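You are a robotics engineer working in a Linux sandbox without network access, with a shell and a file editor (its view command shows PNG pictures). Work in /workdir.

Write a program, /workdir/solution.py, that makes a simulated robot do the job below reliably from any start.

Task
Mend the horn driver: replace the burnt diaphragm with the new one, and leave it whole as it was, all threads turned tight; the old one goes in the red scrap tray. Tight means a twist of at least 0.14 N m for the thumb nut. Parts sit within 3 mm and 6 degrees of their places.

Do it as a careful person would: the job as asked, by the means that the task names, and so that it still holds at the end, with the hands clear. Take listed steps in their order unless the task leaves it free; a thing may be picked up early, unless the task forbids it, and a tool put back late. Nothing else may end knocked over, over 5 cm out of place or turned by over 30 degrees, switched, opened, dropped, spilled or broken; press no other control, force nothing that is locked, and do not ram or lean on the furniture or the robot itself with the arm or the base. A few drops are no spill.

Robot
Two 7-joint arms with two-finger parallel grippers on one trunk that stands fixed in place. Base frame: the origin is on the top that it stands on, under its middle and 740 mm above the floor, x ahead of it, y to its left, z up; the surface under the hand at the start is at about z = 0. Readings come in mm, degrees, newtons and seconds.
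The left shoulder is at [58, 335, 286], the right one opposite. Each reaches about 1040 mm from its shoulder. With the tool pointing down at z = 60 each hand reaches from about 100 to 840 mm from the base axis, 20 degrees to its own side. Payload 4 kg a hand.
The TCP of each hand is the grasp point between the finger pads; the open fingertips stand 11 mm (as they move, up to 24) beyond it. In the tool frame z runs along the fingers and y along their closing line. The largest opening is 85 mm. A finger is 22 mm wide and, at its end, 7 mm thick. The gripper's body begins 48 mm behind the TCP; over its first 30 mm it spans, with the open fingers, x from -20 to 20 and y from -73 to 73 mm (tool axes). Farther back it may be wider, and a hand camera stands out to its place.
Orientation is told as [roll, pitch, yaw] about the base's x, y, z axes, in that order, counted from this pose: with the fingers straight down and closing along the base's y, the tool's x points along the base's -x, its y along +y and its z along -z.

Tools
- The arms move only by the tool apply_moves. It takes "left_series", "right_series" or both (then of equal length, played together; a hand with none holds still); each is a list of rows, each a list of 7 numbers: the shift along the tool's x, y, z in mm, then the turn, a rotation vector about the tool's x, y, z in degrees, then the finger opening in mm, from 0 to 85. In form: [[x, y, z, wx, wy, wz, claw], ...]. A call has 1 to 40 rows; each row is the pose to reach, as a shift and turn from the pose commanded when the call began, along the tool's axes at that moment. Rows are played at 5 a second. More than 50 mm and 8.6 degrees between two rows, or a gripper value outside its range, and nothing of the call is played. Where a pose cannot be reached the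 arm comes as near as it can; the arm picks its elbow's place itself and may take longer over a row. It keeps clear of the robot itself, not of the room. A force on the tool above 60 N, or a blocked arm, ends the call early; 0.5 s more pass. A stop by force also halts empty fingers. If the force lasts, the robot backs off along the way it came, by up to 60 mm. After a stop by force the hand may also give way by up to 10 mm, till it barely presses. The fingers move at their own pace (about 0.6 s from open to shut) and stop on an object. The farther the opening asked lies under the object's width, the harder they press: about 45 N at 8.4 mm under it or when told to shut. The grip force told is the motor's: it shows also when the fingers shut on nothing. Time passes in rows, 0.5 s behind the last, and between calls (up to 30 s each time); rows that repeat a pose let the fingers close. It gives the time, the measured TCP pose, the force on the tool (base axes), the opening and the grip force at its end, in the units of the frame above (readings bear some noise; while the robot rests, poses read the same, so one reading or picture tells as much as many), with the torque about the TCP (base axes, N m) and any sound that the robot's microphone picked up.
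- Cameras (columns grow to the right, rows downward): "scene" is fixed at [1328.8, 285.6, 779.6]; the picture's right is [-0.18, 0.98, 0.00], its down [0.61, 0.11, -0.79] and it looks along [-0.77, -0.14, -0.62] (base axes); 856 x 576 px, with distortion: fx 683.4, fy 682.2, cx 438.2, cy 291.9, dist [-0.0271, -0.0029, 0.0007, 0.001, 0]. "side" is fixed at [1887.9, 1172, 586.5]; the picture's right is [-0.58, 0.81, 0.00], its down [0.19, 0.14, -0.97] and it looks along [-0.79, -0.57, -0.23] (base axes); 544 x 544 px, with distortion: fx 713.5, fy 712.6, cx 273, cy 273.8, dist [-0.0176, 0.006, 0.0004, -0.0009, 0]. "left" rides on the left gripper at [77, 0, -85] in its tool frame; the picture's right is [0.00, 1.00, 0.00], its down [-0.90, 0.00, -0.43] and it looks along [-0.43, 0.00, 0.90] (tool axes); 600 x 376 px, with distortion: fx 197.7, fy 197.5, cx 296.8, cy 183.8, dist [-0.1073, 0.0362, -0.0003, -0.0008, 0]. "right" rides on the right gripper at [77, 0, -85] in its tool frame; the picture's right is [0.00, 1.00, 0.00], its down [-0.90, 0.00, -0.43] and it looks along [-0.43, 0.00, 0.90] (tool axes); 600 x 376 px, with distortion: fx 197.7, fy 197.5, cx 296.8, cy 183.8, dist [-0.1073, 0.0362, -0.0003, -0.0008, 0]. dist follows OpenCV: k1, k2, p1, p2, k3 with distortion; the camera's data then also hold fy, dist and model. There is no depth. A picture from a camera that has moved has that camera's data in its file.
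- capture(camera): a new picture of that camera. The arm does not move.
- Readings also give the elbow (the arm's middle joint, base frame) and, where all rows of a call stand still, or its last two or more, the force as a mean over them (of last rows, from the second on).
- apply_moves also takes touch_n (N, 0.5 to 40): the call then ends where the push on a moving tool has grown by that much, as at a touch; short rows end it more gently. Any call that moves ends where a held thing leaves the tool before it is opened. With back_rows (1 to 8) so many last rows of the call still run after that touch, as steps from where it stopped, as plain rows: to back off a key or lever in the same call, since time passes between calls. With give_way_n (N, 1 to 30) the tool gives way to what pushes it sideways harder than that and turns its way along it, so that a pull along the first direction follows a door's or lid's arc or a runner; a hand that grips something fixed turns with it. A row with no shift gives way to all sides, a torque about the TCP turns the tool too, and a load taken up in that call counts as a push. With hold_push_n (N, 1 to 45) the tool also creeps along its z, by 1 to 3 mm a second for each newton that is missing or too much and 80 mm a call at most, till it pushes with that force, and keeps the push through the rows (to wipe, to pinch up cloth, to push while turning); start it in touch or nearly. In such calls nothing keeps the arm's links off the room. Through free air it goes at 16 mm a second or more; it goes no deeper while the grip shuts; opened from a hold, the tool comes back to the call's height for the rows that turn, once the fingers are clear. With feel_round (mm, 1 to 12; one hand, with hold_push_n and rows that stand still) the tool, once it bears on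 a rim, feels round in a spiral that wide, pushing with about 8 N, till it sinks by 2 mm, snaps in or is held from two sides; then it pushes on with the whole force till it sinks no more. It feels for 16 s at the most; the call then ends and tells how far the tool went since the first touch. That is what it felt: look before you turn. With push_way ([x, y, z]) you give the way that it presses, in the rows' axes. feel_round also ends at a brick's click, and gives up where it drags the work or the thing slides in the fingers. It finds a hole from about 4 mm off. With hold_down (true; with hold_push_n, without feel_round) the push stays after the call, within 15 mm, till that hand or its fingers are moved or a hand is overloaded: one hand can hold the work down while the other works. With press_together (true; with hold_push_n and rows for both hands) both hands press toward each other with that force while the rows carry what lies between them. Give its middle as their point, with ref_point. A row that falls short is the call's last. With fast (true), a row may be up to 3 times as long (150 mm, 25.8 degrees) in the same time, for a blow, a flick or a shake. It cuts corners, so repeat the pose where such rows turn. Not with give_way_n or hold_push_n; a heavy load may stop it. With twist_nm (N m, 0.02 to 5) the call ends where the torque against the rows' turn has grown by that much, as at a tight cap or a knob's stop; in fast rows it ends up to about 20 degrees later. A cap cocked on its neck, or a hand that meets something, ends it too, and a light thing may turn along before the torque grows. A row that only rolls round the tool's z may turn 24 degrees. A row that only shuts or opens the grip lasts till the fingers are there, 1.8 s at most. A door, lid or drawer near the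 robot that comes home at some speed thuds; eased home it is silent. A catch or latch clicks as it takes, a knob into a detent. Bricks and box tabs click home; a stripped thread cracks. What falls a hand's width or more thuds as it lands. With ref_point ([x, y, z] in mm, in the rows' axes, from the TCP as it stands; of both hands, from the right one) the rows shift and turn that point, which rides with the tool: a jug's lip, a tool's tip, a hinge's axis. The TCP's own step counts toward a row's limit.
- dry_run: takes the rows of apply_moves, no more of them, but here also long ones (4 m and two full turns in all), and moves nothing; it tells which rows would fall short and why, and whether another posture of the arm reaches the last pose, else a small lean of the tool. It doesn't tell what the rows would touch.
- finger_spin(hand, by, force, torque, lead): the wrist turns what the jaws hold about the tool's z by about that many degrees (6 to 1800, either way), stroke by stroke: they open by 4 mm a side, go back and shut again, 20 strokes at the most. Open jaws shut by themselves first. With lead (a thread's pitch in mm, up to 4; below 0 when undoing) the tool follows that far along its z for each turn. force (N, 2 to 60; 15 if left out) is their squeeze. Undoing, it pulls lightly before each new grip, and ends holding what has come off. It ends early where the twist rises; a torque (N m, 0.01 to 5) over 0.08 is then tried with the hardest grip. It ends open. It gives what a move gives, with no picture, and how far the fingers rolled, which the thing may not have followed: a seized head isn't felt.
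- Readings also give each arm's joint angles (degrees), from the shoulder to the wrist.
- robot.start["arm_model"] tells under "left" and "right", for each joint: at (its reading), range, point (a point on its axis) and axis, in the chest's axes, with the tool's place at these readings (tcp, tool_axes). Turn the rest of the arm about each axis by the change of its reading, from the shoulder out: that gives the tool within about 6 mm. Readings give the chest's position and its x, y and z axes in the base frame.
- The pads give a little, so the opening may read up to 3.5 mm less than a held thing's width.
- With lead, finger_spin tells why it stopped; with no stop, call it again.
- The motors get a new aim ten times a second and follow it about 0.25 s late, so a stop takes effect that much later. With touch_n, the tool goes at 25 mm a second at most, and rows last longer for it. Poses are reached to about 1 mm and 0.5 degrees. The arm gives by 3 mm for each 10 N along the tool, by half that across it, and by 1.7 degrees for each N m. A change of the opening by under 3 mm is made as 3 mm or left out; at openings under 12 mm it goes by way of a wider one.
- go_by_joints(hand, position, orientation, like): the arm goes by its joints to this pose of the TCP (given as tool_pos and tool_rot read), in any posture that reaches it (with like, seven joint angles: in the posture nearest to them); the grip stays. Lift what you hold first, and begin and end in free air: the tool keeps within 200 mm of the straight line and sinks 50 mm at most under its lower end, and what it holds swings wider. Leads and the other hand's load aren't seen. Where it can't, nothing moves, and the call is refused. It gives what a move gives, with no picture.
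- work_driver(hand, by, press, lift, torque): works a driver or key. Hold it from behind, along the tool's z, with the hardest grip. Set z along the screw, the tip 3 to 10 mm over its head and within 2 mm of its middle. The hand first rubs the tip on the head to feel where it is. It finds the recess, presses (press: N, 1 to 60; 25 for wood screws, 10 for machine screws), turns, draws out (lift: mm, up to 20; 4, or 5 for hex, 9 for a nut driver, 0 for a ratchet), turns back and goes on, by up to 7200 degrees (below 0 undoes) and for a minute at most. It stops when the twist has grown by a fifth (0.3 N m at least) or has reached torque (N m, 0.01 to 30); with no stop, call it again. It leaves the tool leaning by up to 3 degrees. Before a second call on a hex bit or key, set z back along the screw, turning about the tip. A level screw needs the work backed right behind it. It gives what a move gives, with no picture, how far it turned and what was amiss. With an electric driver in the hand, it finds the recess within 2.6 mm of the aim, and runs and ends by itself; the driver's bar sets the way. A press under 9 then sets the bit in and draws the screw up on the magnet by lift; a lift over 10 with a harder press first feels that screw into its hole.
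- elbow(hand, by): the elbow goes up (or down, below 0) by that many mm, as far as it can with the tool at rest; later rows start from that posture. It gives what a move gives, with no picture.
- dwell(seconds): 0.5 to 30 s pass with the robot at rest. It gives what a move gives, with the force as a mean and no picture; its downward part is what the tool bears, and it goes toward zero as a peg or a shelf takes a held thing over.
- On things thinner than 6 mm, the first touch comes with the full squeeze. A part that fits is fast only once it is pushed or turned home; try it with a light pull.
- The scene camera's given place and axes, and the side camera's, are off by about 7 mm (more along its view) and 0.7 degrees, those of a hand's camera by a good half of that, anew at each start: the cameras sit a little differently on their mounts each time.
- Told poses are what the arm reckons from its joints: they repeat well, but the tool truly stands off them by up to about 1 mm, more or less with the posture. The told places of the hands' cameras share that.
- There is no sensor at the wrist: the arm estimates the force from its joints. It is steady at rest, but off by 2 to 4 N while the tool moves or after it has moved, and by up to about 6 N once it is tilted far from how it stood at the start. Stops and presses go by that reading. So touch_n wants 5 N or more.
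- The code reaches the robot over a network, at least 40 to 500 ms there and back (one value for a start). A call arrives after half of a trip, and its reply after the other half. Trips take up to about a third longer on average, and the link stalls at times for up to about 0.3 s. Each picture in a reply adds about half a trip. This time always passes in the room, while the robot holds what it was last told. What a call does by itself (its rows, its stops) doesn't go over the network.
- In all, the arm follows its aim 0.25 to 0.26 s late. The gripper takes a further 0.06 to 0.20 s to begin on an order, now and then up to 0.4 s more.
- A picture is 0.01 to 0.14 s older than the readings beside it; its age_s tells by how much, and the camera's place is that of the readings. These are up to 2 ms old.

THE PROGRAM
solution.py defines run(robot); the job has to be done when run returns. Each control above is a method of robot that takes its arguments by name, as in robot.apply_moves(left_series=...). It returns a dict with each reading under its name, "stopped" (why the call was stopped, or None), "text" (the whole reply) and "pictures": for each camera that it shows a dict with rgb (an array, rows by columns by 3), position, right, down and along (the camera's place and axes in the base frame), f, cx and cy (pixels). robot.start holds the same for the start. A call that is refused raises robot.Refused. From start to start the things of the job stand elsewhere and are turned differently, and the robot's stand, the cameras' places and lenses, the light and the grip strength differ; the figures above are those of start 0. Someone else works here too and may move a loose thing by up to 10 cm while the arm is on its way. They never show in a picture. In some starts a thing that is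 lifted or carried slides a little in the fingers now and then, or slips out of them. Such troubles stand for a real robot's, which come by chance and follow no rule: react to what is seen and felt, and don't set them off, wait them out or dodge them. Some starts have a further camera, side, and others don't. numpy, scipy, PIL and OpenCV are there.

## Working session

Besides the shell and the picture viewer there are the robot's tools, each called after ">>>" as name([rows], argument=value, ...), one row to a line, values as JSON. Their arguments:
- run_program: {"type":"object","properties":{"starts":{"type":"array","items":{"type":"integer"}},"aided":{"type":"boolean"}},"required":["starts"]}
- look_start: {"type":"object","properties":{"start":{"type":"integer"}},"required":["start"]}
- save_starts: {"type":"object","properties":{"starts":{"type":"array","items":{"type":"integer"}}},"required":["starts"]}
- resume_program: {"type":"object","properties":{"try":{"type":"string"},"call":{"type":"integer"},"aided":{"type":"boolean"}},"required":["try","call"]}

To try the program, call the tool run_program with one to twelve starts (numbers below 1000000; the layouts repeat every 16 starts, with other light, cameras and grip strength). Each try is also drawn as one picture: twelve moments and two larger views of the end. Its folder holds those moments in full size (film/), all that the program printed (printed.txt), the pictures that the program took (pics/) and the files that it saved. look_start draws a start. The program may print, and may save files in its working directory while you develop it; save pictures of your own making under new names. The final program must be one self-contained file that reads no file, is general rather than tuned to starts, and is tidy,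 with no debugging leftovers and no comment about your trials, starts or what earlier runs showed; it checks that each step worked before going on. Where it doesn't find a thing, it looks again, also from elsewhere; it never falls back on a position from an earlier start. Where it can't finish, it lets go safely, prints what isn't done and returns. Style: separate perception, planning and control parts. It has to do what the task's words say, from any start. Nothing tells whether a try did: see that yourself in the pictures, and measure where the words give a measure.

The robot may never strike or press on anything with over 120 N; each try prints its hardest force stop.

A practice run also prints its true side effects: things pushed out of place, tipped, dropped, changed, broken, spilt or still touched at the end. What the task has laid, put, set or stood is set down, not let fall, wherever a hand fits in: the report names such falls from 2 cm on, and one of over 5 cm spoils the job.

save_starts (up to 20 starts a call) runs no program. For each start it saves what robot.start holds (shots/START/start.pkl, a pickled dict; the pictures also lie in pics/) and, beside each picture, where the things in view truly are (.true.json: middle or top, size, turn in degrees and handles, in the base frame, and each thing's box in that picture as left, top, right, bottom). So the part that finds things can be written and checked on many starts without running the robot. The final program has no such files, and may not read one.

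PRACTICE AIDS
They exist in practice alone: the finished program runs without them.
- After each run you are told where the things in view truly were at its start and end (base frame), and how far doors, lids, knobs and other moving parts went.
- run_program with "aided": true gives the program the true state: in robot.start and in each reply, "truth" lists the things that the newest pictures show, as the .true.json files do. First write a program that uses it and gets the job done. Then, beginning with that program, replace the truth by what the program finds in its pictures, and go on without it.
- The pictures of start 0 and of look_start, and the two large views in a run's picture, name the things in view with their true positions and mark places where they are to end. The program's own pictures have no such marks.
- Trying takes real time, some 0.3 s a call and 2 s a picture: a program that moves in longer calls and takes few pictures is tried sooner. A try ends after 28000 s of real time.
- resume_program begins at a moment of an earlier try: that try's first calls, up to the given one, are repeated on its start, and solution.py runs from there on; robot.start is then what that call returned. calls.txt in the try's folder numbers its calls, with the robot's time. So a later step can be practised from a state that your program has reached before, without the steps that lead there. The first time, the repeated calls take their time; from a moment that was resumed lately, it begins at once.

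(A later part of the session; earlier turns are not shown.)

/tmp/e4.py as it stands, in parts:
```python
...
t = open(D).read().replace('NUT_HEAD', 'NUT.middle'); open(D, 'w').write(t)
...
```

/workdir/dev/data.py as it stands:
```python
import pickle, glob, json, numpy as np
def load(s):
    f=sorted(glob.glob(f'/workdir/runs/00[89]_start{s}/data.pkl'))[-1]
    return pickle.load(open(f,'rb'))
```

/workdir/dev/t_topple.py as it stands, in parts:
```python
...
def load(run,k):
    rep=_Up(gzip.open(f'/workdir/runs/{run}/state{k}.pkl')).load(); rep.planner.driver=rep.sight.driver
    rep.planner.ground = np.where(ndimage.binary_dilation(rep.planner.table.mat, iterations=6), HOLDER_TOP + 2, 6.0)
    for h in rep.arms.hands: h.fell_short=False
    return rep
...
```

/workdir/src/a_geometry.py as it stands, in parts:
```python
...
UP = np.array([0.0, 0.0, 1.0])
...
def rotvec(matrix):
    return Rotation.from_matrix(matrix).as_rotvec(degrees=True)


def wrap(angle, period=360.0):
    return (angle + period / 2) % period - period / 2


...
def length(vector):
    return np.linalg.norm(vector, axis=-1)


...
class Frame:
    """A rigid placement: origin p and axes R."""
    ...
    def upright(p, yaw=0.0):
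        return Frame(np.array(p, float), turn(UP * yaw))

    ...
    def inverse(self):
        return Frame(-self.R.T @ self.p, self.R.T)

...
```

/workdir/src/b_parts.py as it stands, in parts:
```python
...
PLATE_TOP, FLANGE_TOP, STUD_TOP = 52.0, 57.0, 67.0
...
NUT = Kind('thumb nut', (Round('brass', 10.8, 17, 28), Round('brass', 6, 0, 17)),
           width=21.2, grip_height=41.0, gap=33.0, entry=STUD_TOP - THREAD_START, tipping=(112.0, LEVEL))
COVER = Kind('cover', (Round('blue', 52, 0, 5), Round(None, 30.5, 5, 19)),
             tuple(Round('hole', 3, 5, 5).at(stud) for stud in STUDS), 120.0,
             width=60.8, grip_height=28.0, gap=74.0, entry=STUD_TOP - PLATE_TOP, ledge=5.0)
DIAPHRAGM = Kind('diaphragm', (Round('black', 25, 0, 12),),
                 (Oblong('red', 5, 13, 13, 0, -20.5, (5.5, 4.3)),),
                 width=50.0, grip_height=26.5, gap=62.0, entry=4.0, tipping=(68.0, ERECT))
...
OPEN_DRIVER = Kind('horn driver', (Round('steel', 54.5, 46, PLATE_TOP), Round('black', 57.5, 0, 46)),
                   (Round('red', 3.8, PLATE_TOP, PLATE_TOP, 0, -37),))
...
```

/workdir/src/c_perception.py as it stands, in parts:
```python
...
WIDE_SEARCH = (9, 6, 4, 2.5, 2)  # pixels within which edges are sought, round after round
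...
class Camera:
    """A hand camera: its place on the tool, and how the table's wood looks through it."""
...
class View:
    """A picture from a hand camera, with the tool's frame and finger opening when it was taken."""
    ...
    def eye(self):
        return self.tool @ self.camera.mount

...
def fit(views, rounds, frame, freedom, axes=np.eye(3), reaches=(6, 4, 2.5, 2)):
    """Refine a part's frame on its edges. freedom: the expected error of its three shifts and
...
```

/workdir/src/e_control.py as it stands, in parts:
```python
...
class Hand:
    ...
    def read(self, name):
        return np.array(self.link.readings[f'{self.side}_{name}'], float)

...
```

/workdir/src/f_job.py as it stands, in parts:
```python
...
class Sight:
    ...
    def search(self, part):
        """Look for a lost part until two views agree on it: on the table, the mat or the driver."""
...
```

View /tmp/a.png

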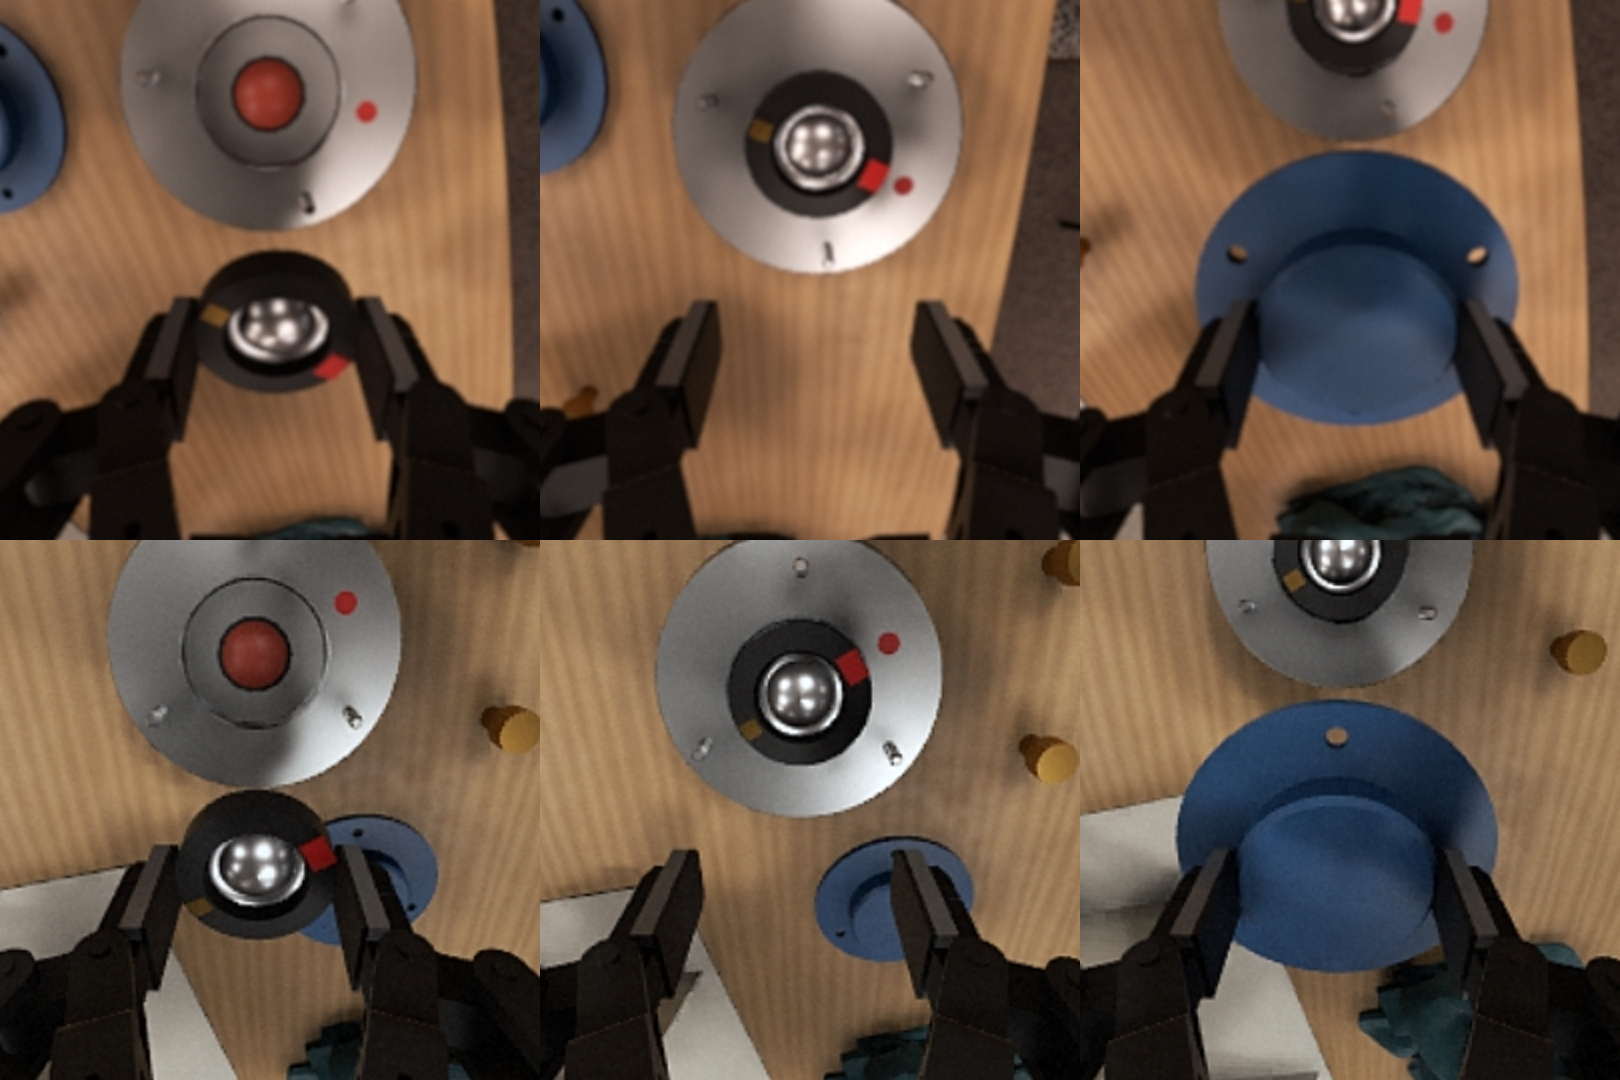

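```bash
cd /workdir && cat > dev/t_held_cache.py <<'E'
exec(open('/workdir/dev/lib.py').read())
import re
out=[];seat=[]
for run in sorted(os.listdir('/workdir/runs')):
    if run[:3] not in ('012','014','021','022','025'): continue
    try: D=pickle.load(open(f'/workdir/runs/{run}/views.pkl','rb')); L=open(f'/workdir/runs/{run}/log.txt').read().splitlines()
    except Exception as e: continue
    for i,d in enumerate(D):
        if d.get('hold') and d['calibrated']: out.append((run,i,d))
    last=None
    for k,l in enumerate(L):
        m=re.search(r'view (\d+) (left|right)',l)
        if m: last=int(m.group(1))
        if ' seated [' in l: seat.append((run,last,D[last],L[k-1]))
print(len(out),len(seat))
pickle.dump(out,open('/tmp/held.pkl','wb')); pickle.dump(seat,open('/tmp/seat.pkl','wb'))
E
python3 dev/t_held_cache.py
cat > dev/t_held.py <<'E'
exec(open('/workdir/dev/lib.py').read())
ECHO=False
def note(*a): pass
def mk(d):
    pic=dict(d['pic']); pic['rgb']=cv2.imdecode(pic['rgb'],1); tool=Frame(d['p'],d['R'])
    cam=Camera(pic,tool); cam.mount=Frame(*d['mount']); cam.wood=d['wood']; cam.calibrated=d['calibrated']
    return View(pic,cam,tool,d['opening'])
def kind_of(name): return NUT if 'nut' in name else COVER if 'cover' in name else DIAPHRAGM
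H=pickle.load(open('/tmp/held.pkl','rb'))
def true_of(d):
    tool=Frame(d['p'],d['R']); f=tool@Frame(*d['hold']); k=kind_of(d['load'])
    c=f(k.height/2*UP)
    ts=[t for t in d['truth'] or [] if 'centre' in t and length(np.array(t['centre'])-c)<15 and 'horn' not in t['name'] and 'tray' not in t['name']]
    if not ts: return None
    return (tool.R.T@(np.array(ts[0]['centre'])-c)).round(1), ts[0].get('tilt'), round(f.tilt)
E
cat > /tmp/t.py <<'E'
exec(open('/workdir/dev/t_held.py').read())
for run,i,d in H:
    k=kind_of(d['load'])
    if k is not DIAPHRAGM: continue
    v=mk(d); hold=Frame(*d['hold'])
    if hold.R[2,2]>-0.99: continue
    res=[]
    for fr,re_ in (((0.6,1,0.3,0,0.2,3),(4,2.5,2)),((2,1,3,0,5,3),WIDE_SEARCH)):
        seen,s=fit([v],k.shape,v.tool@hold,fr,v.tool.R,re_)
        rel=v.tool.inverse()@seen
        res.append(f"{(rel.p-hold.p).round(1)} {rotvec(rel.R@hold.R.T)[1:].round(1)} {s:.2f}")
    print(run[1:3]+run[9:],i,d['load'][:3],' | '.join(res),true_of(d))
E
python3 /tmp/t.py | sed -E 's/array//g; s/ +/ /g; s/\[ /[/g' | cut -c1-150
```

```text
417 39
1210 27 bur [-0.1 0.4 -0.7] [-0.1 0.2] 0.88 | [0.2 0.4 -1.2] [0.5 -0. ] 0.89 (([0.1, -0. , -0.3]), 0, 0)
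1210 31 new [-0.3 0.4 -0.4] [-0. -0.3] 1.00 | [0.1 0.4 -0.9] [0.7 -0.3] 1.00 (([-0.6, -0. , 0.7]), 0, 0)
1211 29 bur [0.3 0.1 -0.3] [-0.5 0.6] 1.00 | [-0.1 0.1 0.2] [-1.5 0.4] 1.00 (([0.2, 0.2, 0.4]), 0, 0)
1211 37 bur [-0.1 -0.1 -0.2] [-0. -0.1] 0.90 | [-0. -0.1 -0.4] [0.2 -0. ] 0.90 (([-0.2, 0.2, 0.3]), 0, 0)
1211 41 new [-0.4 -0. -0.6] [-0. -0.6] 0.98 | [-0.2 -0. -1. ] [0.9 -1. ] 0.99 (([-0.9, -0.5, -0.2]), 6, 6)
1211 44 new [-0.2 0.2 -0.4] [-0.1 -0.4] 0.94 | [-0.2 0.2 -0.4] [-0.2 -0.4] 0.94 (([1. , -0.8, 0.2]), 0, 0)
1212 27 bur [0.3 0. -1.1] [-0.3 -0.1] 0.91 | [0.5 0. -1.4] [-0.2 -0. ] 0.91 (([-0.2, 0. , -0.4]), 0, 0)
1212 35 bur [-0.3 0.2 -0.3] [0. 0.4] 1.00 | [0. 0.2 -0.8] [0.8 0.9] 1.00 (([-0.7, 0.1, 0.2]), 0, 0)
1212 39 new [0. 0.3 0.1] [-0. 0.5] 0.98 | [-0.1 0.3 0.2] [-0.3 0.5] 0.99 (([-0.3, -0.7, 0.5]), 0, 0)
1212 42 new [0.5 0. -0.8] [-0.2 0.9] 0.82 | [0.8 0.1 -1.2] [0. 1.] 0.85 (([1.6, -0. , -0.4]), 0, 0)
124 27 bur [-0.1 -0.1 -0.4] [-0.4 -0.1] 0.95 | [-0.5 -0. 0.2] [-1.6 0.1] 0.97 (([1. , 0.2, -0.2]), 1, 1)
124 34 new [-0.3 0. -0.4] [-0.1 -2.9] 0.93 | [-0.3 0. -0.5] [-0.1 -2.9] 0.93 (([-0.1, 0.1, 0.9]), 0, 0)
142 30 bur [0.5 0. -0.6] [-0.6 -0.7] 0.88 | [0.2 0. -0.4] [-1.3 -0.6] 0.95 (([0.8, 0.7, -0.4]), 0, 0)
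142 42 bur [-0. -0.2 0.1] [-0.2 0.2] 0.89 | [-0.4 -0.2 0.6] [-1.2 -0.5] 0.95 (([-0.1, -0.4, 0.3]), 1, 1)
142 46 new [0.2 -0.2 -0.2] [-0.1 0.8] 0.96 | [0. -0.2 -0. ] [-0.5 0.8] 0.96 (([-0.4, -0. , 0.1]), 0, 0)
142 49 new [0.1 0. -0.8] [-0.1 0.6] 0.99 | [0.5 -0. -1.4] [0.9 0.9] 0.99 (([-0. , 0.6, -0.2]), 0, 0)
143 31 bur [-0.7 0.1 -1.4] [-0.2 -0. ] 0.98 | [-0.2 0.1 -2.2] [0.6 -0.4] 0.98 (([0.2, 0.1, -0.1]), 0, 0)
143 35 new [-0.1 0.1 -0.1] [0. -0.3] 0.97 | [0.1 0.1 -0.4] [0.7 -0.5] 0.95 (([-0.4, -0. , 1.2]), 0, 0)
145 30 bur [-0.1 -0.1 -0.6] [-0.3 -0.3] 0.91 | [-0.4 -0.1 -0.3] [-1.2 0.6] 0.91 (([0.3, -0. , -0.9]), 0, 0)
145 38 bur [-0.5 -0. 0. ] [-0.1 0.2] 0.95 | [-0.7 -0. 0.4] [-0.7 0.7] 0.96 (([0.3, 0.1, -0.7]), 1, 1)
145 42 new [-0.1 0. -0.3] [0. -0.2] 1.00 | [0.3 0.1 -0.8] [0.8 -0.5] 1.00 (([0.1, -0.1, -0.4]), 0, 0)
145 45 new [-0.2 -0.2 -0.6] [-0.1 1. ] 0.91 | [-0.1 -0.2 -0.8] [-0. 1.1] 0.91 (([0.5, 0.5, 0. ]), 1, 0)
146 33 bur [-0.5 -0.4 -0.9] [-0.1 0. ] 0.97 | [-0.1 -0.4 -1.4] [0.5 0.3] 0.98 (([0.8, 0.1, 0.4]), 0, 0)
146 37 new [-0.3 -0.4 -0.1] [-0.1 -0.1] 0.97 | [-0.4 -0.4 0.1] [-0.5 0.3] 0.97 (([-0.2, -0.1, 0.7]), 0, 0)
147 28 bur [-0.2 -0.2 -0.5] [-0.6 0. ] 0.97 | [-0.5 -0.3 -0.2] [-1.3 0.5] 0.97 (([0.5, 0.3, -0. ]), 0, 0)
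147 39 bur [-0.1 -0.1 -0.2] [-0.5 0.1] 0.94 | [-0.6 -0. 0.3] [-1.6 -0.2] 0.94 (([-0.4, 0.4, -0.4]), 0, 0)
147 43 new [0.1 0. -0.3] [-0.1 -0.2] 0.89 | [0.1 0. -0.3] [-0. -0.3] 0.89 (([0.2, -0.3, -0.5]), 1, 1)
147 46 new [-0.8 -0.3 -0.7] [-0.1 0.8] 0.86 | [-0.7 -0.3 -0.8] [-0.2 0.8] 0.86 (([0.1, -0.3, -0.3]), 0, 0)
148 39 bur [-0.4 0. -2. ] [-0.4 -0.1] 0.94 | [-1.4 0.3 5.9] [10.6 8.3] 0.58 (([-0.6, 0.3, 0. ]), 0, 0)
148 43 new [0.2 0.1 -0.7] [-0.1 0.1] 1.00 | [0.4 0.1 -1. ] [0.1 -0.1] 1.00 (([0.1, -0.1, 1.4]), 0, 0)
149 33 bur [0. 0. -0.4] [-0.1 -0.5] 0.82 | [0.1 0. -0.4] [-0.2 -0.4] 0.82 (([0.1, 0.1, 0.8]), 0, 0)
149 37 new [0.3 0.1 -0.1] [-0.1 -0.6] 0.90 | [0. 0.1 0.2] [-0.7 0. ] 0.92 (([1.5, 0.1, 0.3]), 0, 0)
2116 26 bur [0.1 -0.3 -0.5] [-0.2 0.2] 0.83 | [0. -0.3 -0.4] [-1. 0.8] 0.83 (([0.1, 0.4, 0.1]), 1, 1)
2116 34 bur [-0.1 -0.1 -0.3] [-0.1 1.5] 0.97 | [-0.2 -0.1 -0.2] [-0.3 1.5] 0.97 (([0. , 0.5, -0.9]), 0, 0)
2116 38 new [-0.1 0. -0.3] [-0. -0.4] 1.00 | [0.1 0. -0.5] [0.4 -0.6] 1.00 (([0.2, 0.2, -0.2]), 0, 0)
2116 41 new [-0.3 -0.3 -0.3] [-0.4 -0. ] 0.91 | [-0.7 -0.3 0.2] [-1.8 -0. ] 0.96 (([0.6, 0.5, -0.3]), 0, 0)
2117 32 bur [-0.1 0.2 -0.2] [-0.2 0.8] 0.90 | [-0.4 0.2 0.2] [-1.1 -0.1] 0.95 (([0.3, -0. , 0.2]), 0, 0)
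2117 36 new [0.1 0.3 -0.9] [-0.3 -0. ] 0.91 | [0.1 0.3 -0.9] [-0.7 0.3] 0.92 (([0.8, -0.3, -0.5]), 0, 0)
2118 30 bur [-0.2 0. -1.1] [-0.5 -0.8] 0.79 | [-0.4 0.1 -0.8] [-1.3 6.3] 0.97 (([0.8, -0.3, -1.3]), 0, 0)
2118 43 bur [0.1 -0.2 -0.5] [-0.2 -0.3] 0.94 | [0. -0.2 -0.5] [-0.5 -0.3] 0.94 (([0.2, -0.3, -0.5]), 0, 0)
2118 47 new [0.2 -0.2 -0.6] [-0.2 0.9] 0.99 | [0.1 -0.2 -0.5] [-0.6 1. ] 0.98 (([-0.5, -0.2, 0.1]), 0, 1)
2118 50 new [-0.4 0. -0.5] [-0.1 -0.7] 0.93 | [-0.4 0. -0.6] [-0.3 -0.6] 0.93 (([0.1, 0. , -0.3]), 0, 0)
2119 31 bur [-0.7 -0.2 -1.5] [-0.2 -0.7] 0.97 | [-0.1 -0.2 -2.5] [1.1 -1.2] 0.97 (([-0.7, -1. , -0.1]), 0, 0)
2119 35 new [-0.2 -0.2 -0.3] [-0. 2.7] 0.98 | [0. -0.2 -0.6] [0.4 2.7] 0.98 (([-1.3, -0.1, 0.9]), 0, 0)
2120 27 bur [-0. -0.2 -0.6] [-0.5 0. ] 0.95 | [-0.3 -0.2 -0.3] [-1.2 0.1] 0.97 (([-0.5, 1. , -0. ]), 0, 0)
2120 34 new [-0.2 -0.1 -0.2] [-0.1 -0.3] 0.93 | [-0.3 -0.1 -0.1] [-0.2 -0.1] 0.93 (([-1. , 0.5, 0.3]), 0, 0)
2121 30 bur [-0. -0.1 -0.6] [-0.1 0.2] 0.89 | [0. -0.1 -0.6] [-0.2 0.3] 0.89 (([0.2, 0.1, -0.2]), 0, 0)
2121 38 bur [-0.3 -0. -0.4] [-0.2 0.5] 0.95 | [-0.6 -0. 0. ] [-1.2 1.3] 0.99 (([-0.8, -0.2, -0.6]), 0, 0)
2121 42 new [-0.1 0. -0.5] [-0.1 0.4] 0.94 | [0.1 0. -0.8] [0.4 0.2] 0.94 (([-0.4, 0.2, -0.6]), 0, 0)
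2121 45 new [-0.1 -0. -0.7] [-0.5 -0.7] 0.91 | [-0.3 -0. -0.4] [-1.4 -0.5] 0.97 (([1. , 0.1, 0.3]), 0, 0)
2126 33 bur [-0.1 -0.3 -0.4] [-0.1 -0.6] 0.93 | [-0. -0.3 -0.5] [-0.2 -0.6] 0.93 (([1. , 0.6, -0.2]), 0, 0)
2126 37 new [-0.5 -0.3 -0.3] [0. -0.] 0.94 | [-0.2 -0.2 -0.8] [0.8 -0.3] 0.96 (([-0.3, -0.9, 0.3]), 0, 0)
2127 29 bur [-0. -0.2 -0.5] [-0.4 -0.6] 0.78 | [-0.2 -0.2 -0.4] [-1.1 0.8] 0.81 (([1. , 0.1, -0.6]), 0, 0)
2127 37 bur [-0.4 0.2 -0.4] [-0.5 -0.1] 0.94 | [-0.9 0.3 0.1] [-2. -0.5] 0.94 (([-0.3, 0.6, -0.5]), 1, 1)
2127 41 new [-0.3 0.2 -0.9] [-0.1 -0.7] 1.00 | [-0.1 0.2 -1.2] [0.1 -0.9] 1.00 (([1. , -0.4, -1. ]), 6, 6)
2127 44 new [0.1 -0.2 -0.7] [-0.1 1. ] 0.94 | [0.2 -0.2 -1. ] [0.1 1.1] 0.94 (([0. , -0.1, -0.3]), 0, 0)
2129 30 bur [0.7 -0.1 -0.6] [-0.2 0.7] 0.91 | [0.6 -0.1 -0.5] [-0.6 1.1] 0.94 (([1.5, -0.2, -0.2]), 0, 0)
2129 43 new [-0.1 -0.3 -0.1] [-0. -0.5] 0.96 | [-0.2 -0.3 -0. ] [-0.2 -0.5] 0.96 (([0. , -0.1, -0.3]), 0, 0)
2129 46 new [-0. -0.1 -0.7] [-0.1 -0.5] 0.77 | [0.2 -0.2 -1.1] [0.3 -0.7] 0.75 (([0.9, -0. , 0.1]), 0, 0)
2130 28 bur [0.1 0. -0.6] [-0.1 0.1] 0.89 | [0.1 0. -0.6] [-0.3 0.1] 0.89 (([0.7, -0.2, 0.2]), 1, 1)
2130 36 bur [0.9 1.8 0.3] [0. 0.6] 0.19 | [-2. -0.2 1.7] [8.7 5.9] 0.47 (([-0.6, 0.4, -6.8]), 0, 0)
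2130 43 new [0. -0. -0.5] [-0.1 0.2] 0.97 | [0.1 -0. -0.6] [-0.1 0.3] 0.97 (([0.8, -0.3, 0.4]), 0, 0)
2131 28 bur [0.3 -0. -0.6] [-0.5 0.5] 0.86 | [0.1 -0. -0.4] [-1.2 -1. ] 0.89 (([0.5, 0.1, -0.2]), 0, 0)
2131 36 bur [-0.5 -0.1 -0.4] [-0. 0.3] 0.90 | [-0.3 -0.1 -0.7] [0.5 0.3] 0.90 (([-0.8, -0.1, 0.5]), 1, 1)
2131 37 bur [0.1 0. -0.1] [-0. 0.3] 0.93 | [0. 0. 0.] [-0.3 0.3] 0.93 (([0.1, -0.2, -0.3]), 1, 1)
2131 41 new [-0.1 -0.1 -0.3] [-0. -0.4] 1.00 | [0.1 -0.1 -0.5] [0.2 -0.6] 1.00 (([0.2, 0.2, 0.7]), 0, 0)
2131 44 new [-0.2 -0.1 -0.8] [-0.2 1.3] 0.93 | [-0.2 -0.1 -0.9] [-0.3 1.2] 0.93 (([0.8, -0.2, 0.2]), 0, 0)
2222 33 bur [-0.3 -0.4 -1. ] [-0.1 0. ] 0.94 | [0. -0.4 -1.5] [0.5 0.2] 0.94 (([0.2, -0.2, -0.4]), 0, 0)
2222 37 new [-0.4 -0.3 -0.5] [-0.1 -0.1] 0.93 | [-0.3 -0.4 -0.6] [0. -0.2] 0.93 (([-0.3, -0. , 0.3]), 1, 1)
2222 42 new [-0.5 0.2 0.1] [-0.3 0.1] 0.96 | [-0.8 0.2 0.4] [-0.9 -0. ] 0.96 (([0.7, 0.3, 1. ]), 0, 1)
2223 41 bur [-0.3 0. -0.9] [-0.6 -0.4] 0.95 | [-0.5 0. -0.7] [-1.4 -0.1] 0.95 (([-0.7, -0.6, -0.3]), 0, 0)
2223 45 new [-0.3 0.1 -1.4] [-0.2 -0.3] 0.82 | [0.1 0.1 -2.2] [-0.1 -1. ] 0.86 (([-0.3, 0.5, -0.8]), 1, 1)
2223 50 new [-0.1 -0.4 -0.7] [-0.1 -0.2] 1.00 | [0.4 -0.4 -1.4] [0.9 0. ] 1.00 (([0.6, 0.2, 0. ]), 0, 0)
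2224 55 new [0.1 0.1 0.1] [-0.1 0.9] 0.93 | [-0.2 0.1 0.5] [-1. 0.9] 0.93 (([-0.2, 0.3, 2.5]), 0, 0)
2224 56 new [0.2 0.1 -0.1] [-0.1 -1.1] 0.73 | [-0.3 0.1 0.5] [-1.5 -1.1] 0.74 (([0.1, -0. , 2.4]), 1, 0)
2224 59 new [0.4 0.1 -2. ] [-0.5 0.2] 0.99 | [0.4 0.1 -2. ] [-1.6 0.4] 0.97 (([-0.2, 0. , -0.9]), 0, 0)
2224 63 new [-0.6 0.1 0.8] [0.1 -1. ] 0.89 | [-1.1 0.2 1.5] [-0.5 -0.4] 0.92 (([-0.9, 0.8, 2. ]), 1, 1)
2225 39 bur [-0.3 0.3 -0.6] [-0.1 0.4] 0.85 | [-0.4 0.3 -0.6] [-0.5 0.4] 0.85 (([-0.2, 0.5, -0.2]), 1, 0)
2225 47 new [-0.2 0.4 0. ] [-0.1 0.7] 0.99 | [-0.7 0.4 0.6] [-1.5 0.7] 1.00 (([-0.1, -0.3, 1.1]), 2, 0)
2228 27 bur [-0.2 0.1 -0.1] [-0.4 0.2] 1.00 | [-0.7 0.1 0.5] [-1.9 0.2] 1.00 (([0.8, 0.2, -0.5]), 0, 0)
2228 37 bur [0.2 -0.3 -0.4] [-0.1 0.3] 0.96 | [0.3 -0.3 -0.6] [0.1 0.4] 0.96 (([0. , -0.1, 0.4]), 0, 0)
2228 45 new [-0.1 -0.3 -0.7] [-0.1 -0.4] 1.00 | [0.1 -0.3 -1.1] [0.3 -0.3] 1.00 (([0. , -0.2, -0.4]), 1, 1)
2228 48 new [0.2 0.1 -0.4] [-0.1 -0.1] 0.89 | [0.2 0.1 -0.5] [-0.2 -0.1] 0.89 (([0.9, 0.9, -0.3]), 0, 0)
2232 44 bur [-0.1 0. -0.4] [-0.2 2.8] 0.78 | [-0.2 0.1 -0.4] [-0.7 4.2] 0.79 (([-0. , 0.7, -0.6]), 180, 0)
2232 50 bur [0. 0.2 0.1] [-0. -0.4] 0.79 | [-0.2 0.2 0.4] [-1. -0.2] 0.79 (([0.4, 0.4, 0.5]), 174, 6)
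2232 56 bur [0. 0.2 -0.4] [-0.1 -1.1] 0.79 | [-0.1 0.2 -0.1] [-1. -1.5] 0.79 (([-0.3, 0.1, 0.1]), 175, 6)
2232 62 bur [-0. 0.2 0.3] [-0. -2.6] 0.79 | [-0.3 0.2 0.6] [-0.8 -1.1] 0.79 (([-0.3, 0.8, 0.7]), 174, 6)
2233 33 bur [0.8 0. -0.5] [-0.2 -0. ] 0.89 | [0.8 0. -0.4] [-0.7 -0.6] 0.87 (([1.2, 0.4, -0.3]), 1, 1)
2233 41 new [0. 0.1 -0.7] [-0.2 0.5] 0.91 | [0. 0.1 -0.7] [-0.6 0.8] 0.93 (([0.2, -0.3, -0.7]), 0, 0)
2233 45 new [-0.5 0. 0.4] [0.1 -0.3] 0.89 | [-0.7 0. 0.7] [-0.3 0. ] 0.89 (([-0.5, -0. , 1.2]), 0, 0)
2243 29 bur [-0.1 -0.2 -0.3] [-0.5 0. ] 0.98 | [-0.5 -0.2 0.3] [-1.9 0.2] 1.00 (([1. , -0.4, 0.2]), 0, 0)
2246 42 bur [-0.1 -0.1 -0.6] [-0.4 -0.2] 0.79 | [-2. 0.2 8.5] [9.7 -0.2] 0.66 (([0.8, 0. , -0.5]), 0, 0)
2246 51 new [-0.1 -0.1 -0.6] [-0.1 -0.1] 0.89 | [-0.1 -0.1 -0.7] [-0.5 -0.1] 0.89 (([0.7, -0.2, -0.4]), 0, 0)
25100 27 bur [0.1 -0.1 -0.3] [-0.5 0.4] 0.98 | [-0.2 -0.1 0.1] [-1.3 0.1] 0.98 None
25100 34 new [-0.4 -0.2 -0.5] [-0. -0.1] 0.93 | [-0.2 -0.2 -0.8] [0.4 -0.5] 0.93 None
25101 30 bur [0.4 -0.1 -0.7] [-0.2 0.6] 0.90 | [0.3 -0.1 -0.7] [-0.7 1. ] 0.91 None
25101 38 bur [0. 0. -0.6] [-0.3 0.2] 0.92 | [-0.2 -0. -0.3] [-1.2 0.9] 0.96 None
25101 42 new [0. 0.1 -0.7] [-0.1 -0.6] 1.00 | [0.2 0.1 -0.9] [0.2 -0.7] 1.00 None
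25101 45 new [-0. -0.2 -0.9] [-0.2 1.1] 0.89 | [0.1 -0.2 -1. ] [-0.3 1. ] 0.90 None
25102 35 bur [-0.7 -0. -1.1] [-0.1 0.2] 0.90 | [-0.2 0. -1.8] [0.9 0.6] 0.91 None
25102 39 new [-0.5 -0. -0.1] [-0.1 -0.6] 0.93 | [-0.7 0. 0.2] [-0.9 0.1] 0.93 None
25103 28 bur [-0.2 -0.1 -0.2] [-0.3 1. ] 0.78 | [-0.4 -0.1 -0.1] [-1. 0.9] 0.85 None
25103 36 bur [-0.2 -0.1 -0.1] [-0.1 -0.2] 0.96 | [-0.4 -0.1 0.2] [-0.8 -0.2] 0.96 None
25103 40 new [0. -0. 0.] [0. -0.4] 1.00 | [0.1 -0. -0.1] [0.3 -0.4] 1.00 None
25103 43 new [-0.2 -0. -0.5] [-0. -0.] 0.98 | [0.2 -0. -1.2] [1.1 -0.2] 0.98 None
25104 34 bur [-0.4 0.1 -1.5] [-0.3 1. ] 0.86 | [-0.1 0.1 -1.9] [-0.2 1.3] 0.87 None
25104 38 new [-0.1 0.1 -0.6] [-0.1 -0.1] 1.00 | [0.3 0.2 -1.1] [0.5 -0.3] 1.00 None
25105 33 bur [0.4 0.3 -0.9] [-0.2 -0.5] 0.74 | [0.5 0.3 -1.1] [-0.3 -0.6] 0.74 None
25105 37 new [0.2 0.3 -0.2] [-0.1 -0. ] 0.91 | [0.1 0.3 -0.2] [-0.2 0.1] 0.92 None
25106 33 bur [0.3 -0.1 -0.4] [-0.2 2.3] 0.90 | [0. -0.1 -0.1] [-1.3 2.4] 0.90 None
25106 37 new [-1.6 0.2 0.7] [0.5 3.2] 0.69 | [0.4 -0. -2. ] [7. 1.3] 0.96 None
25107 29 bur [0.7 -0.1 -0.8] [-0.6 0.4] 0.85 | [0.6 -0.1 -0.7] [-1.2 0.3] 0.91 None
25107 37 bur [0. -0. -0.5] [-0.4 -0.4] 0.96 | [-0.4 -0. 0. ] [-1.6 -0.5] 0.96 None
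25107 65 new [-0. -0.1 -0.7] [-0.2 1.7] 0.89 | [-0.1 -0.1 -0.6] [-0.9 1. ] 0.90 None
```

```bash
cd /workdir && cat > /tmp/t.py <<'E'
exec(open('/workdir/dev/t_held.py').read())
S={}
for run,i,d in H:
    k=kind_of(d['load'])
    if k is DIAPHRAGM: continue
    v=mk(d); hold=Frame(*d['hold'])
    if hold.R[2,2]>-0.99: continue
    res=[];val=[]
    sp=3*bool(k.marks)
    for fr,re_ in (((0.6,1,0.3,0,0.2,sp),(4,2.5,2)),((2,1,3,0,5,sp),WIDE_SEARCH)):
        seen,s=fit([v],k.shape,v.tool@hold,fr,v.tool.R,re_)
        rel=v.tool.inverse()@seen
        res.append(f"{(rel.p-hold.p).round(1)} {rotvec(rel.R@hold.R.T)[1:].round(1)} {s:.2f}")
        val+=[*(rel.p-hold.p),rotvec(rel.R@hold.R.T)[1],s]
    S.setdefault(k.name,[]).append(val)
    if val[4]<0.8 or abs(val[8])>2.2 or length(np.array(val[:3]))>1.2: print(run[1:3]+run[9:],i,d['load'][:3],' | '.join(res),true_of(d))
for k,v in S.items(): print(k,len(v)); print(np.percentile(v,[5,50,95],axis=0).round(2))
E
python3 /tmp/t.py | sed -E 's/array//g; s/ +/ /g; s/\[ /[/g' | cut -c1-150
```

```text
142 58 cov [0.8 0.1 -0.1] [0.3 0.8] 0.80 | [0.9 0.1 -0.3] [0.5 0.9] 0.81 (([1.7, -1.1, 0.7]), 0, 0)
143 20 thu [1.4 -0.2 0.4] [-0.1 -0. ] 1.00 | [1.3 -0.2 0.4] [-0.5 -0. ] 1.00 (([1.7, -0.1, 0.2]), 1, 0)
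146 22 thu [1.2 -0. 0.1] [0. 0.] 0.92 | [1.3 -0.1 0.1] [0.5 -0. ] 0.92 (([1.1, -0.4, -0.7]), 1, 0)
146 24 thu [1.1 -0. 0.4] [-0.2 0. ] 1.00 | [0.3 0.1 0.4] [-2.7 -0. ] 1.00 (([0.8, -0.6, 0.1]), 3, 0)
146 41 cov [-0.2 0.1 1.3] [0.1 2.9] 0.81 | [-0.3 0.1 1.9] [0.1 3.2] 0.86 (([0.6, -0.2, 2. ]), 0, 0)
147 50 cov [-1.2 -0.2 -0.1] [0.3 -0.3] 0.91 | [-1.2 -0.2 -0.2] [0.5 -0.5] 0.92 (([-0.9, 0.1, 0.1]), 1, 1)
2119 22 thu [1.8 -0. 0.3] [-0.1 0. ] 1.00 | [1.8 -0. 0.1] [-0.3 0. ] 1.00 (([2.2, -0.8, 0. ]), 0, 1)
2121 24 thu [1.6 -0. 0.2] [-0.1 -0. ] 1.00 | [1.8 -0.1 -0.3] [-0.6 -0. ] 1.00 (([1.9, -0.3, 0.8]), 1, 0)
2130 24 thu [1.3 -0.1 0.4] [-0.1 0. ] 0.93 | [1.1 -0.1 0.5] [-0.9 -0. ] 0.93 (([0.6, -0.1, 1.1]), 1, 0)
2225 20 thu [1.2 0.3 0.6] [-0.1 0. ] 1.00 | [0. 0.2 2.2] [-0.5 0. ] 1.00 (([0.7, -0.3, 2.3]), 0, 0)
2232 20 thu [1.2 0.1 0.3] [-0.1 0. ] 1.00 | [1. 0.1 0.5] [-0.1 0. ] 1.00 (([0.3, -0.6, 0.1]), 0, 0)
2232 22 thu [1.4 0.1 0.4] [-0.1 0. ] 1.00 | [1.4 0.1 0.1] [-1.2 0. ] 1.00 (([1.8, 0. , -0. ]), 1, 0)
2243 23 thu [1.3 -0.1 -0.1] [0. 0.] 1.00 | [1.9 -0.2 -1.2] [-0.6 0. ] 1.00 (([1.5, -0.4, 0.3]), 1, 1)
2243 25 thu [1.6 -0.1 0.2] [-0.1 0. ] 1.00 | [1.8 -0.1 -0.3] [-0.5 -0. ] 1.00 (([1.9, -1.1, 0.1]), 1, 0)
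2246 22 thu [1.5 -0.2 0.5] [-0.1 0. ] 0.93 | [1.3 -0.2 0.5] [-1.1 0. ] 0.93 (([1.2, 0.1, 1.1]), 2, 0)
25102 28 cov [-0.9 0.2 -0.3] [0.1 0.5] 0.94 | [-0.4 0.2 1.5] [5.1 0.4] 0.87 None
25104 23 thu [1.6 -0. 0.2] [-0. 0.] 0.96 | [1.8 -0.1 -0.1] [-0. 0.] 0.96 None
25106 25 cov [-1.3 -0. -0. ] [-0. 0.2] 0.91 | [-1.3 -0. -0. ] [-0.1 0.2] 0.91 None
25107 25 thu [1.2 -0.1 0.2] [-0.1 -0. ] 1.00 | [1.5 -0.1 -0.5] [-0.9 -0. ] 1.00 None
25107 27 cov [-0.4 -0. 1. ] [0.3 -0.9] 0.79 | [-0.4 -0. 1.4] [-0.1 -3.9] 0.95 None
thumb nut 211
[[-0.45 -0.35 -0.42 -0.12 0.93 -0.46 -0.35 -1.67 -1.43 0.93]
 [0.07 -0.09 -0.03 -0.02 1. 0.36 -0.08 -0.49 -0.54 1. ]
 [1.2 0.23 0.34 0.07 1. 1.48 0.23 0.56 0.23 1. ]]
cover 78
[[-0.75 -0.26 -0.39 -0.04 0.82 -0.66 -0.24 -0.74 -0.14 0.83]
 [-0.31 0.03 -0.03 0.17 0.91 -0.25 0.02 -0.13 0.36 0.92]
 [0.14 0.37 0.32 0.38 0.98 0.17 0.36 0.42 1.02 0.97]]
```

```bash
cd /workdir && for r in runs/025_* runs/021_*; do echo -n "$r: "; grep -E "tighten .* True 2" $r/log.txt | awk '{printf "%s ", $3}'; echo -n " | "; grep -E " (fit|felt) (cover|new)" $r/log.txt | sed -E 's/.*(fit|felt) ([a-z])[a-z ]*\[[^,]*,[^,]*, ([^]]*)\].*/\1-\2 \3/' | tr '\n' ' '; echo; done; grep -n "seat\|recess\|rim\|ring" dev/notes* 2>/dev/null | head
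```

```text
runs/025_start100: 22.1 -42.01 30.99  | fit-n 0.64 fit-c -0.01 
runs/025_start101: 0.6 -641.89 42.3  | fit-n 0.5 fit-c 0.08 
runs/025_start102: 53.1 27.1 20.3  | fit-n 1.39 fit-c -0.15 
runs/025_start103: 31.9 18.0  | fit-n 0.57 fit-c 0.26 
runs/025_start104: 25.7 38.9 41.6  | fit-n 2.02 felt-n 0.72 fit-c -0.1 
runs/025_start105: -4.7 30.1 33.89  | fit-n 3.49 felt-n 0.59 fit-c 0.13 
runs/025_start106: 218.6 243.3 176.3  | fit-n 1.57 fit-c 0.87 
runs/025_start107: 36.7 -200.7 -34.1  | fit-n 1.13 fit-c 0.16 
runs/021_start16: 13.6 47.6 29.69  | fit-n 2.04 felt-n -0.76 fit-c -0.4 
runs/021_start17: -23.6 -9.2 -157.9  | fit-n 0.57 fit-c 0.24 
runs/021_start18: 37.1 41.4 34.0  | fit-n 0.84 fit-c -0.11 
runs/021_start19: 39.4 36.09 13.6  | fit-n 1.65 fit-c 0.56 
runs/021_start20: -170.2 -17.6 35.7  | fit-n 0.88 fit-c 0.08 
runs/021_start21: 4.0 44.3 23.69  | fit-n 0.8 fit-c -0.13 
runs/021_start26: 1.9 -362.2 -19.0  | fit-n 0.55 fit-c 0.04 
runs/021_start27: -18.91 -190.0 -661.77  | fit-n 0.88 fit-c 0.17 
runs/021_start28:  | 
runs/021_start29: 35.1 21.2 -11.9  | fit-n 0.7 fit-c 0.01 
runs/021_start30: 24.3 -41.5 -18.1  | fit-n 0.71 fit-c -0.15 
runs/021_start31: -13.2 30.9 -15.3  | fit-n 0.73 fit-c 0.04 
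```

```bash
cd /workdir && cat > /tmp/t.py <<'E'
exec(open('/workdir/dev/t_held.py').read())
import re
for run,i,d,l in pickle.load(open('/tmp/seat.pkl','rb')):
    v=mk(d)
    m=re.search(r'\[([-\d.]+), ([-\d.]+), [-\d.]+\] ([-\d.]+)',l); x,y,yaw=map(float,m.groups())
    drv,s0=fit([v],OPEN_DRIVER.shape,Frame.upright([x,y,0],yaw),(2,2,3,0,0,2))
    seat=Frame.upright([x,y,PLATE_TOP],yaw)
    f,s=fit([v],DIAPHRAGM.shape,seat,(3,3,5,0,0,5))
    g,s2=fit([v],DIAPHRAGM.shape,seat,(3,3,5,5,5,5))
    print(run[1:3]+run[9:],i,'drv z',round(drv.p[2],1),round(s0,2),'dia',(f.p-seat.p).round(1),round(wrap(f.yaw-yaw),1),round(s,2),'|',(g.p-seat.p).round(1),round(g.tilt,1),round(s2,2),' off-axis',(v.eye.p-seat.p).round())
E
python3 /tmp/t.py | sed -E 's/array//g; s/ +/ /g; s/\[ /[/g' | cut -c1-150
```

```text
1210 32 drv z -0.8 0.86 dia [-1.5 0.4 2.5] -2.1 0.84 | [-1.5 0.9 2.9] 6.1 0.93 off-axis [-32. -2. 153.]
1211 45 drv z -1.3 0.77 dia [0.1 -1.4 2.2] -0.0 0.9 | [-0.1 -1.5 2.2] 1.7 0.92 off-axis [3. -37. 158.]
1212 43 drv z -1.3 0.88 dia [0.4 -1.9 3.4] 0.6 0.78 | [0.7 -2. 3.7] 5.1 0.81 off-axis [4. -33. 150.]
124 35 drv z -1.2 0.81 dia [-1.9 1. 5.5] -2.4 0.76 | [-2. 0.8 5.3] 3.0 0.78 off-axis [-28. 14. 148.]
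142 50 drv z -0.9 0.88 dia [0.8 -1.4 3. ] 2.7 0.85 | [0.1 -1.2 2.3] 6.0 0.87 off-axis [23. -21. 144.]
143 36 drv z 0.0 0.82 dia [0.6 -1.5 3.8] -1.3 0.84 | [0.1 -1.4 3.2] 3.1 0.8 off-axis [19. -25. 154.]
145 46 drv z -1.0 0.91 dia [2. -0.5 4.4] 3.1 0.85 | [2.3 -0.5 4.8] 2.0 0.85 off-axis [36. -15. 156.]
146 38 drv z -0.0 0.9 dia [-0.9 0.9 2.9] -1.5 0.8 | [-2.3 1.1 5.7] 4.6 0.85 off-axis [-32. 14. 154.]
147 47 drv z -1.1 0.89 dia [1.5 1.2 3. ] 2.6 0.94 | [1.8 0.9 3.1] 4.1 0.93 off-axis [16. 29. 154.]
148 44 drv z 0.0 0.82 dia [-0.6 1.8 5.6] -1.6 0.79 | [0.6 1.7 5. ] 9.4 0.85 off-axis [-15. 22. 149.]
149 38 drv z -1.3 0.88 dia [-2.3 -0.3 5.1] -4.1 0.82 | [-1.7 -1.3 4.8] 11.1 0.84 off-axis [-36. 3. 154.]
2116 42 drv z -1.6 0.89 dia [0.8 1.7 4.1] 0.6 0.82 | [0.2 1.9 3.8] 6.5 0.79 off-axis [16. 26. 157.]
2117 37 drv z -1.7 0.89 dia [-0.1 1.8 3.6] -2.6 0.78 | [1.1 0.9 3.7] 12.5 0.85 off-axis [9. 33. 154.]
2118 51 drv z -1.0 0.94 dia [-2. 0.9 4.8] -3.6 0.89 | [-1.4 1.3 4.6] 5.2 0.79 off-axis [-30. 18. 151.]
2119 36 drv z 0.3 0.69 dia [0.4 -1. 3.3] -2.2 0.93 | [0.9 -1. 3.5] 4.0 0.94 off-axis [13. -22. 144.]
2120 35 drv z -1.1 0.82 dia [-1.8 0.5 3.7] -1.8 0.81 | [-2. 0.4 3.9] 4.8 0.87 off-axis [-29. 14. 148.]
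2121 46 drv z -1.3 0.91 dia [1.1 1.4 2.5] -0.3 0.81 | [0.7 1.7 2.5] 4.2 0.81 off-axis [25. 21. 152.]
2126 38 drv z -1.3 0.89 dia [-1.5 0.9 1. ] -2.4 0.9 | [-2. 1.4 2.2] 4.8 0.91 off-axis [-33. 1. 152.]
2127 45 drv z -0.9 0.79 dia [0.3 -1.6 3.9] 0.2 0.83 | [1. -1.2 3.4] 6.3 0.84 off-axis [2. -32. 153.]
2129 47 drv z -1.0 0.81 dia [-1.2 -2.1 3.9] 0.4 0.86 | [-1.5 -1.3 3.4] 6.4 0.93 off-axis [-23. -29. 153.]
2130 44 drv z -1.3 0.93 dia [1.8 0.3 4.1] 4.0 0.85 | [1.6 -0.8 4.2] 10.4 0.94 off-axis [30. 12. 155.]
2131 45 drv z -1.6 0.89 dia [2.1 0.4 4.5] 1.6 0.85 | [2. 0.6 4.3] 2.3 0.87 off-axis [33. 0. 151.]
2222 43 drv z -1.4 0.89 dia [-0. 2.1 5.4] -0.8 0.69 | [0.3 2.2 5.7] 7.3 0.74 off-axis [-3. 33. 154.]
2223 51 drv z -1.2 0.89 dia [2.2 0.6 5.4] 4.4 0.8 | [2.5 -0.4 5.8] 6.4 0.75 off-axis [38. 3. 153.]
2224 60 drv z 0.3 0.86 dia [-3.4 -1. 7.4] 5.3 0.73 | [-2.1 0.3 4.8] 11.2 0.69 off-axis [-48. -17. 151.]
2224 64 drv z -1.6 0.88 dia [0.5 2.4 5.8] -4.0 0.82 | [0.4 2.3 5.7] 0.8 0.83 off-axis [6. 37. 155.]
2225 48 drv z -1.2 0.83 dia [0.6 -2.4 6.5] 0.6 0.71 | [0.7 -2.4 6.4] 4.5 0.79 off-axis [14. -33. 155.]
2228 49 drv z -1.1 0.78 dia [0.7 -1.8 3.7] -1.2 0.8 | [1. -1.8 4. ] 5.7 0.8 off-axis [8. -33. 150.]
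2233 42 drv z -1.8 0.87 dia [0.5 1.7 1.9] 2.8 0.91 | [0. 0.8 0.8] 6.5 0.91 off-axis [5. 26. 154.]
2233 46 drv z -2.0 0.89 dia [0.5 1.9 5.3] -1.2 0.85 | [1. 2. 5.7] 3.8 0.85 off-axis [8. 27. 154.]
2246 52 drv z -0.8 0.83 dia [-0.5 -1.6 2.7] -2.7 0.92 | [-1. -1.5 2.5] 5.6 0.93 off-axis [-1. -35. 162.]
25100 35 drv z -1.4 0.83 dia [-2.1 0.9 4.6] -2.1 0.85 | [-2.4 0.7 4.5] 5.6 0.91 off-axis [-29. 11. 151.]
25101 46 drv z -1.4 0.86 dia [1.9 -0.4 3.8] 1.6 0.89 | [2. -0.7 4. ] 3.0 0.89 off-axis [30. -13. 149.]
25102 40 drv z -0.5 0.8 dia [-1.5 0.8 1.8] -1.7 0.93 | [-2. 0.4 2.2] 6.3 1.0 off-axis [-24. 13. 152.]
25103 44 drv z -1.1 0.8 dia [-0.6 -2.2 5.1] -4.5 0.95 | [0. -2.4 5.2] 7.8 0.92 off-axis [-10. -30. 160.]
25104 39 drv z 0.1 0.87 dia [-0.4 1.6 3.2] 0.4 0.84 | [-0. 1.6 3.2] 4.6 0.87 off-axis [-14. 32. 150.]
25105 38 drv z -1.3 0.84 dia [-2. 0.3 2.9] -0.8 0.91 | [-1. 0.5 2.1] 7.1 0.92 off-axis [-32. 5. 149.]
25106 38 drv z -1.1 0.9 dia [-2.1 0.1 2.3] -2.3 0.9 | [-2.4 0.2 2.6] 5.5 0.95 off-axis [-30. -4. 149.]
25107 66 drv z -1.7 0.9 dia [1.8 1. 5.4] 2.6 0.84 | [1.5 1.4 5.5] 4.4 0.83 off-axis [25. 17. 148.]
```

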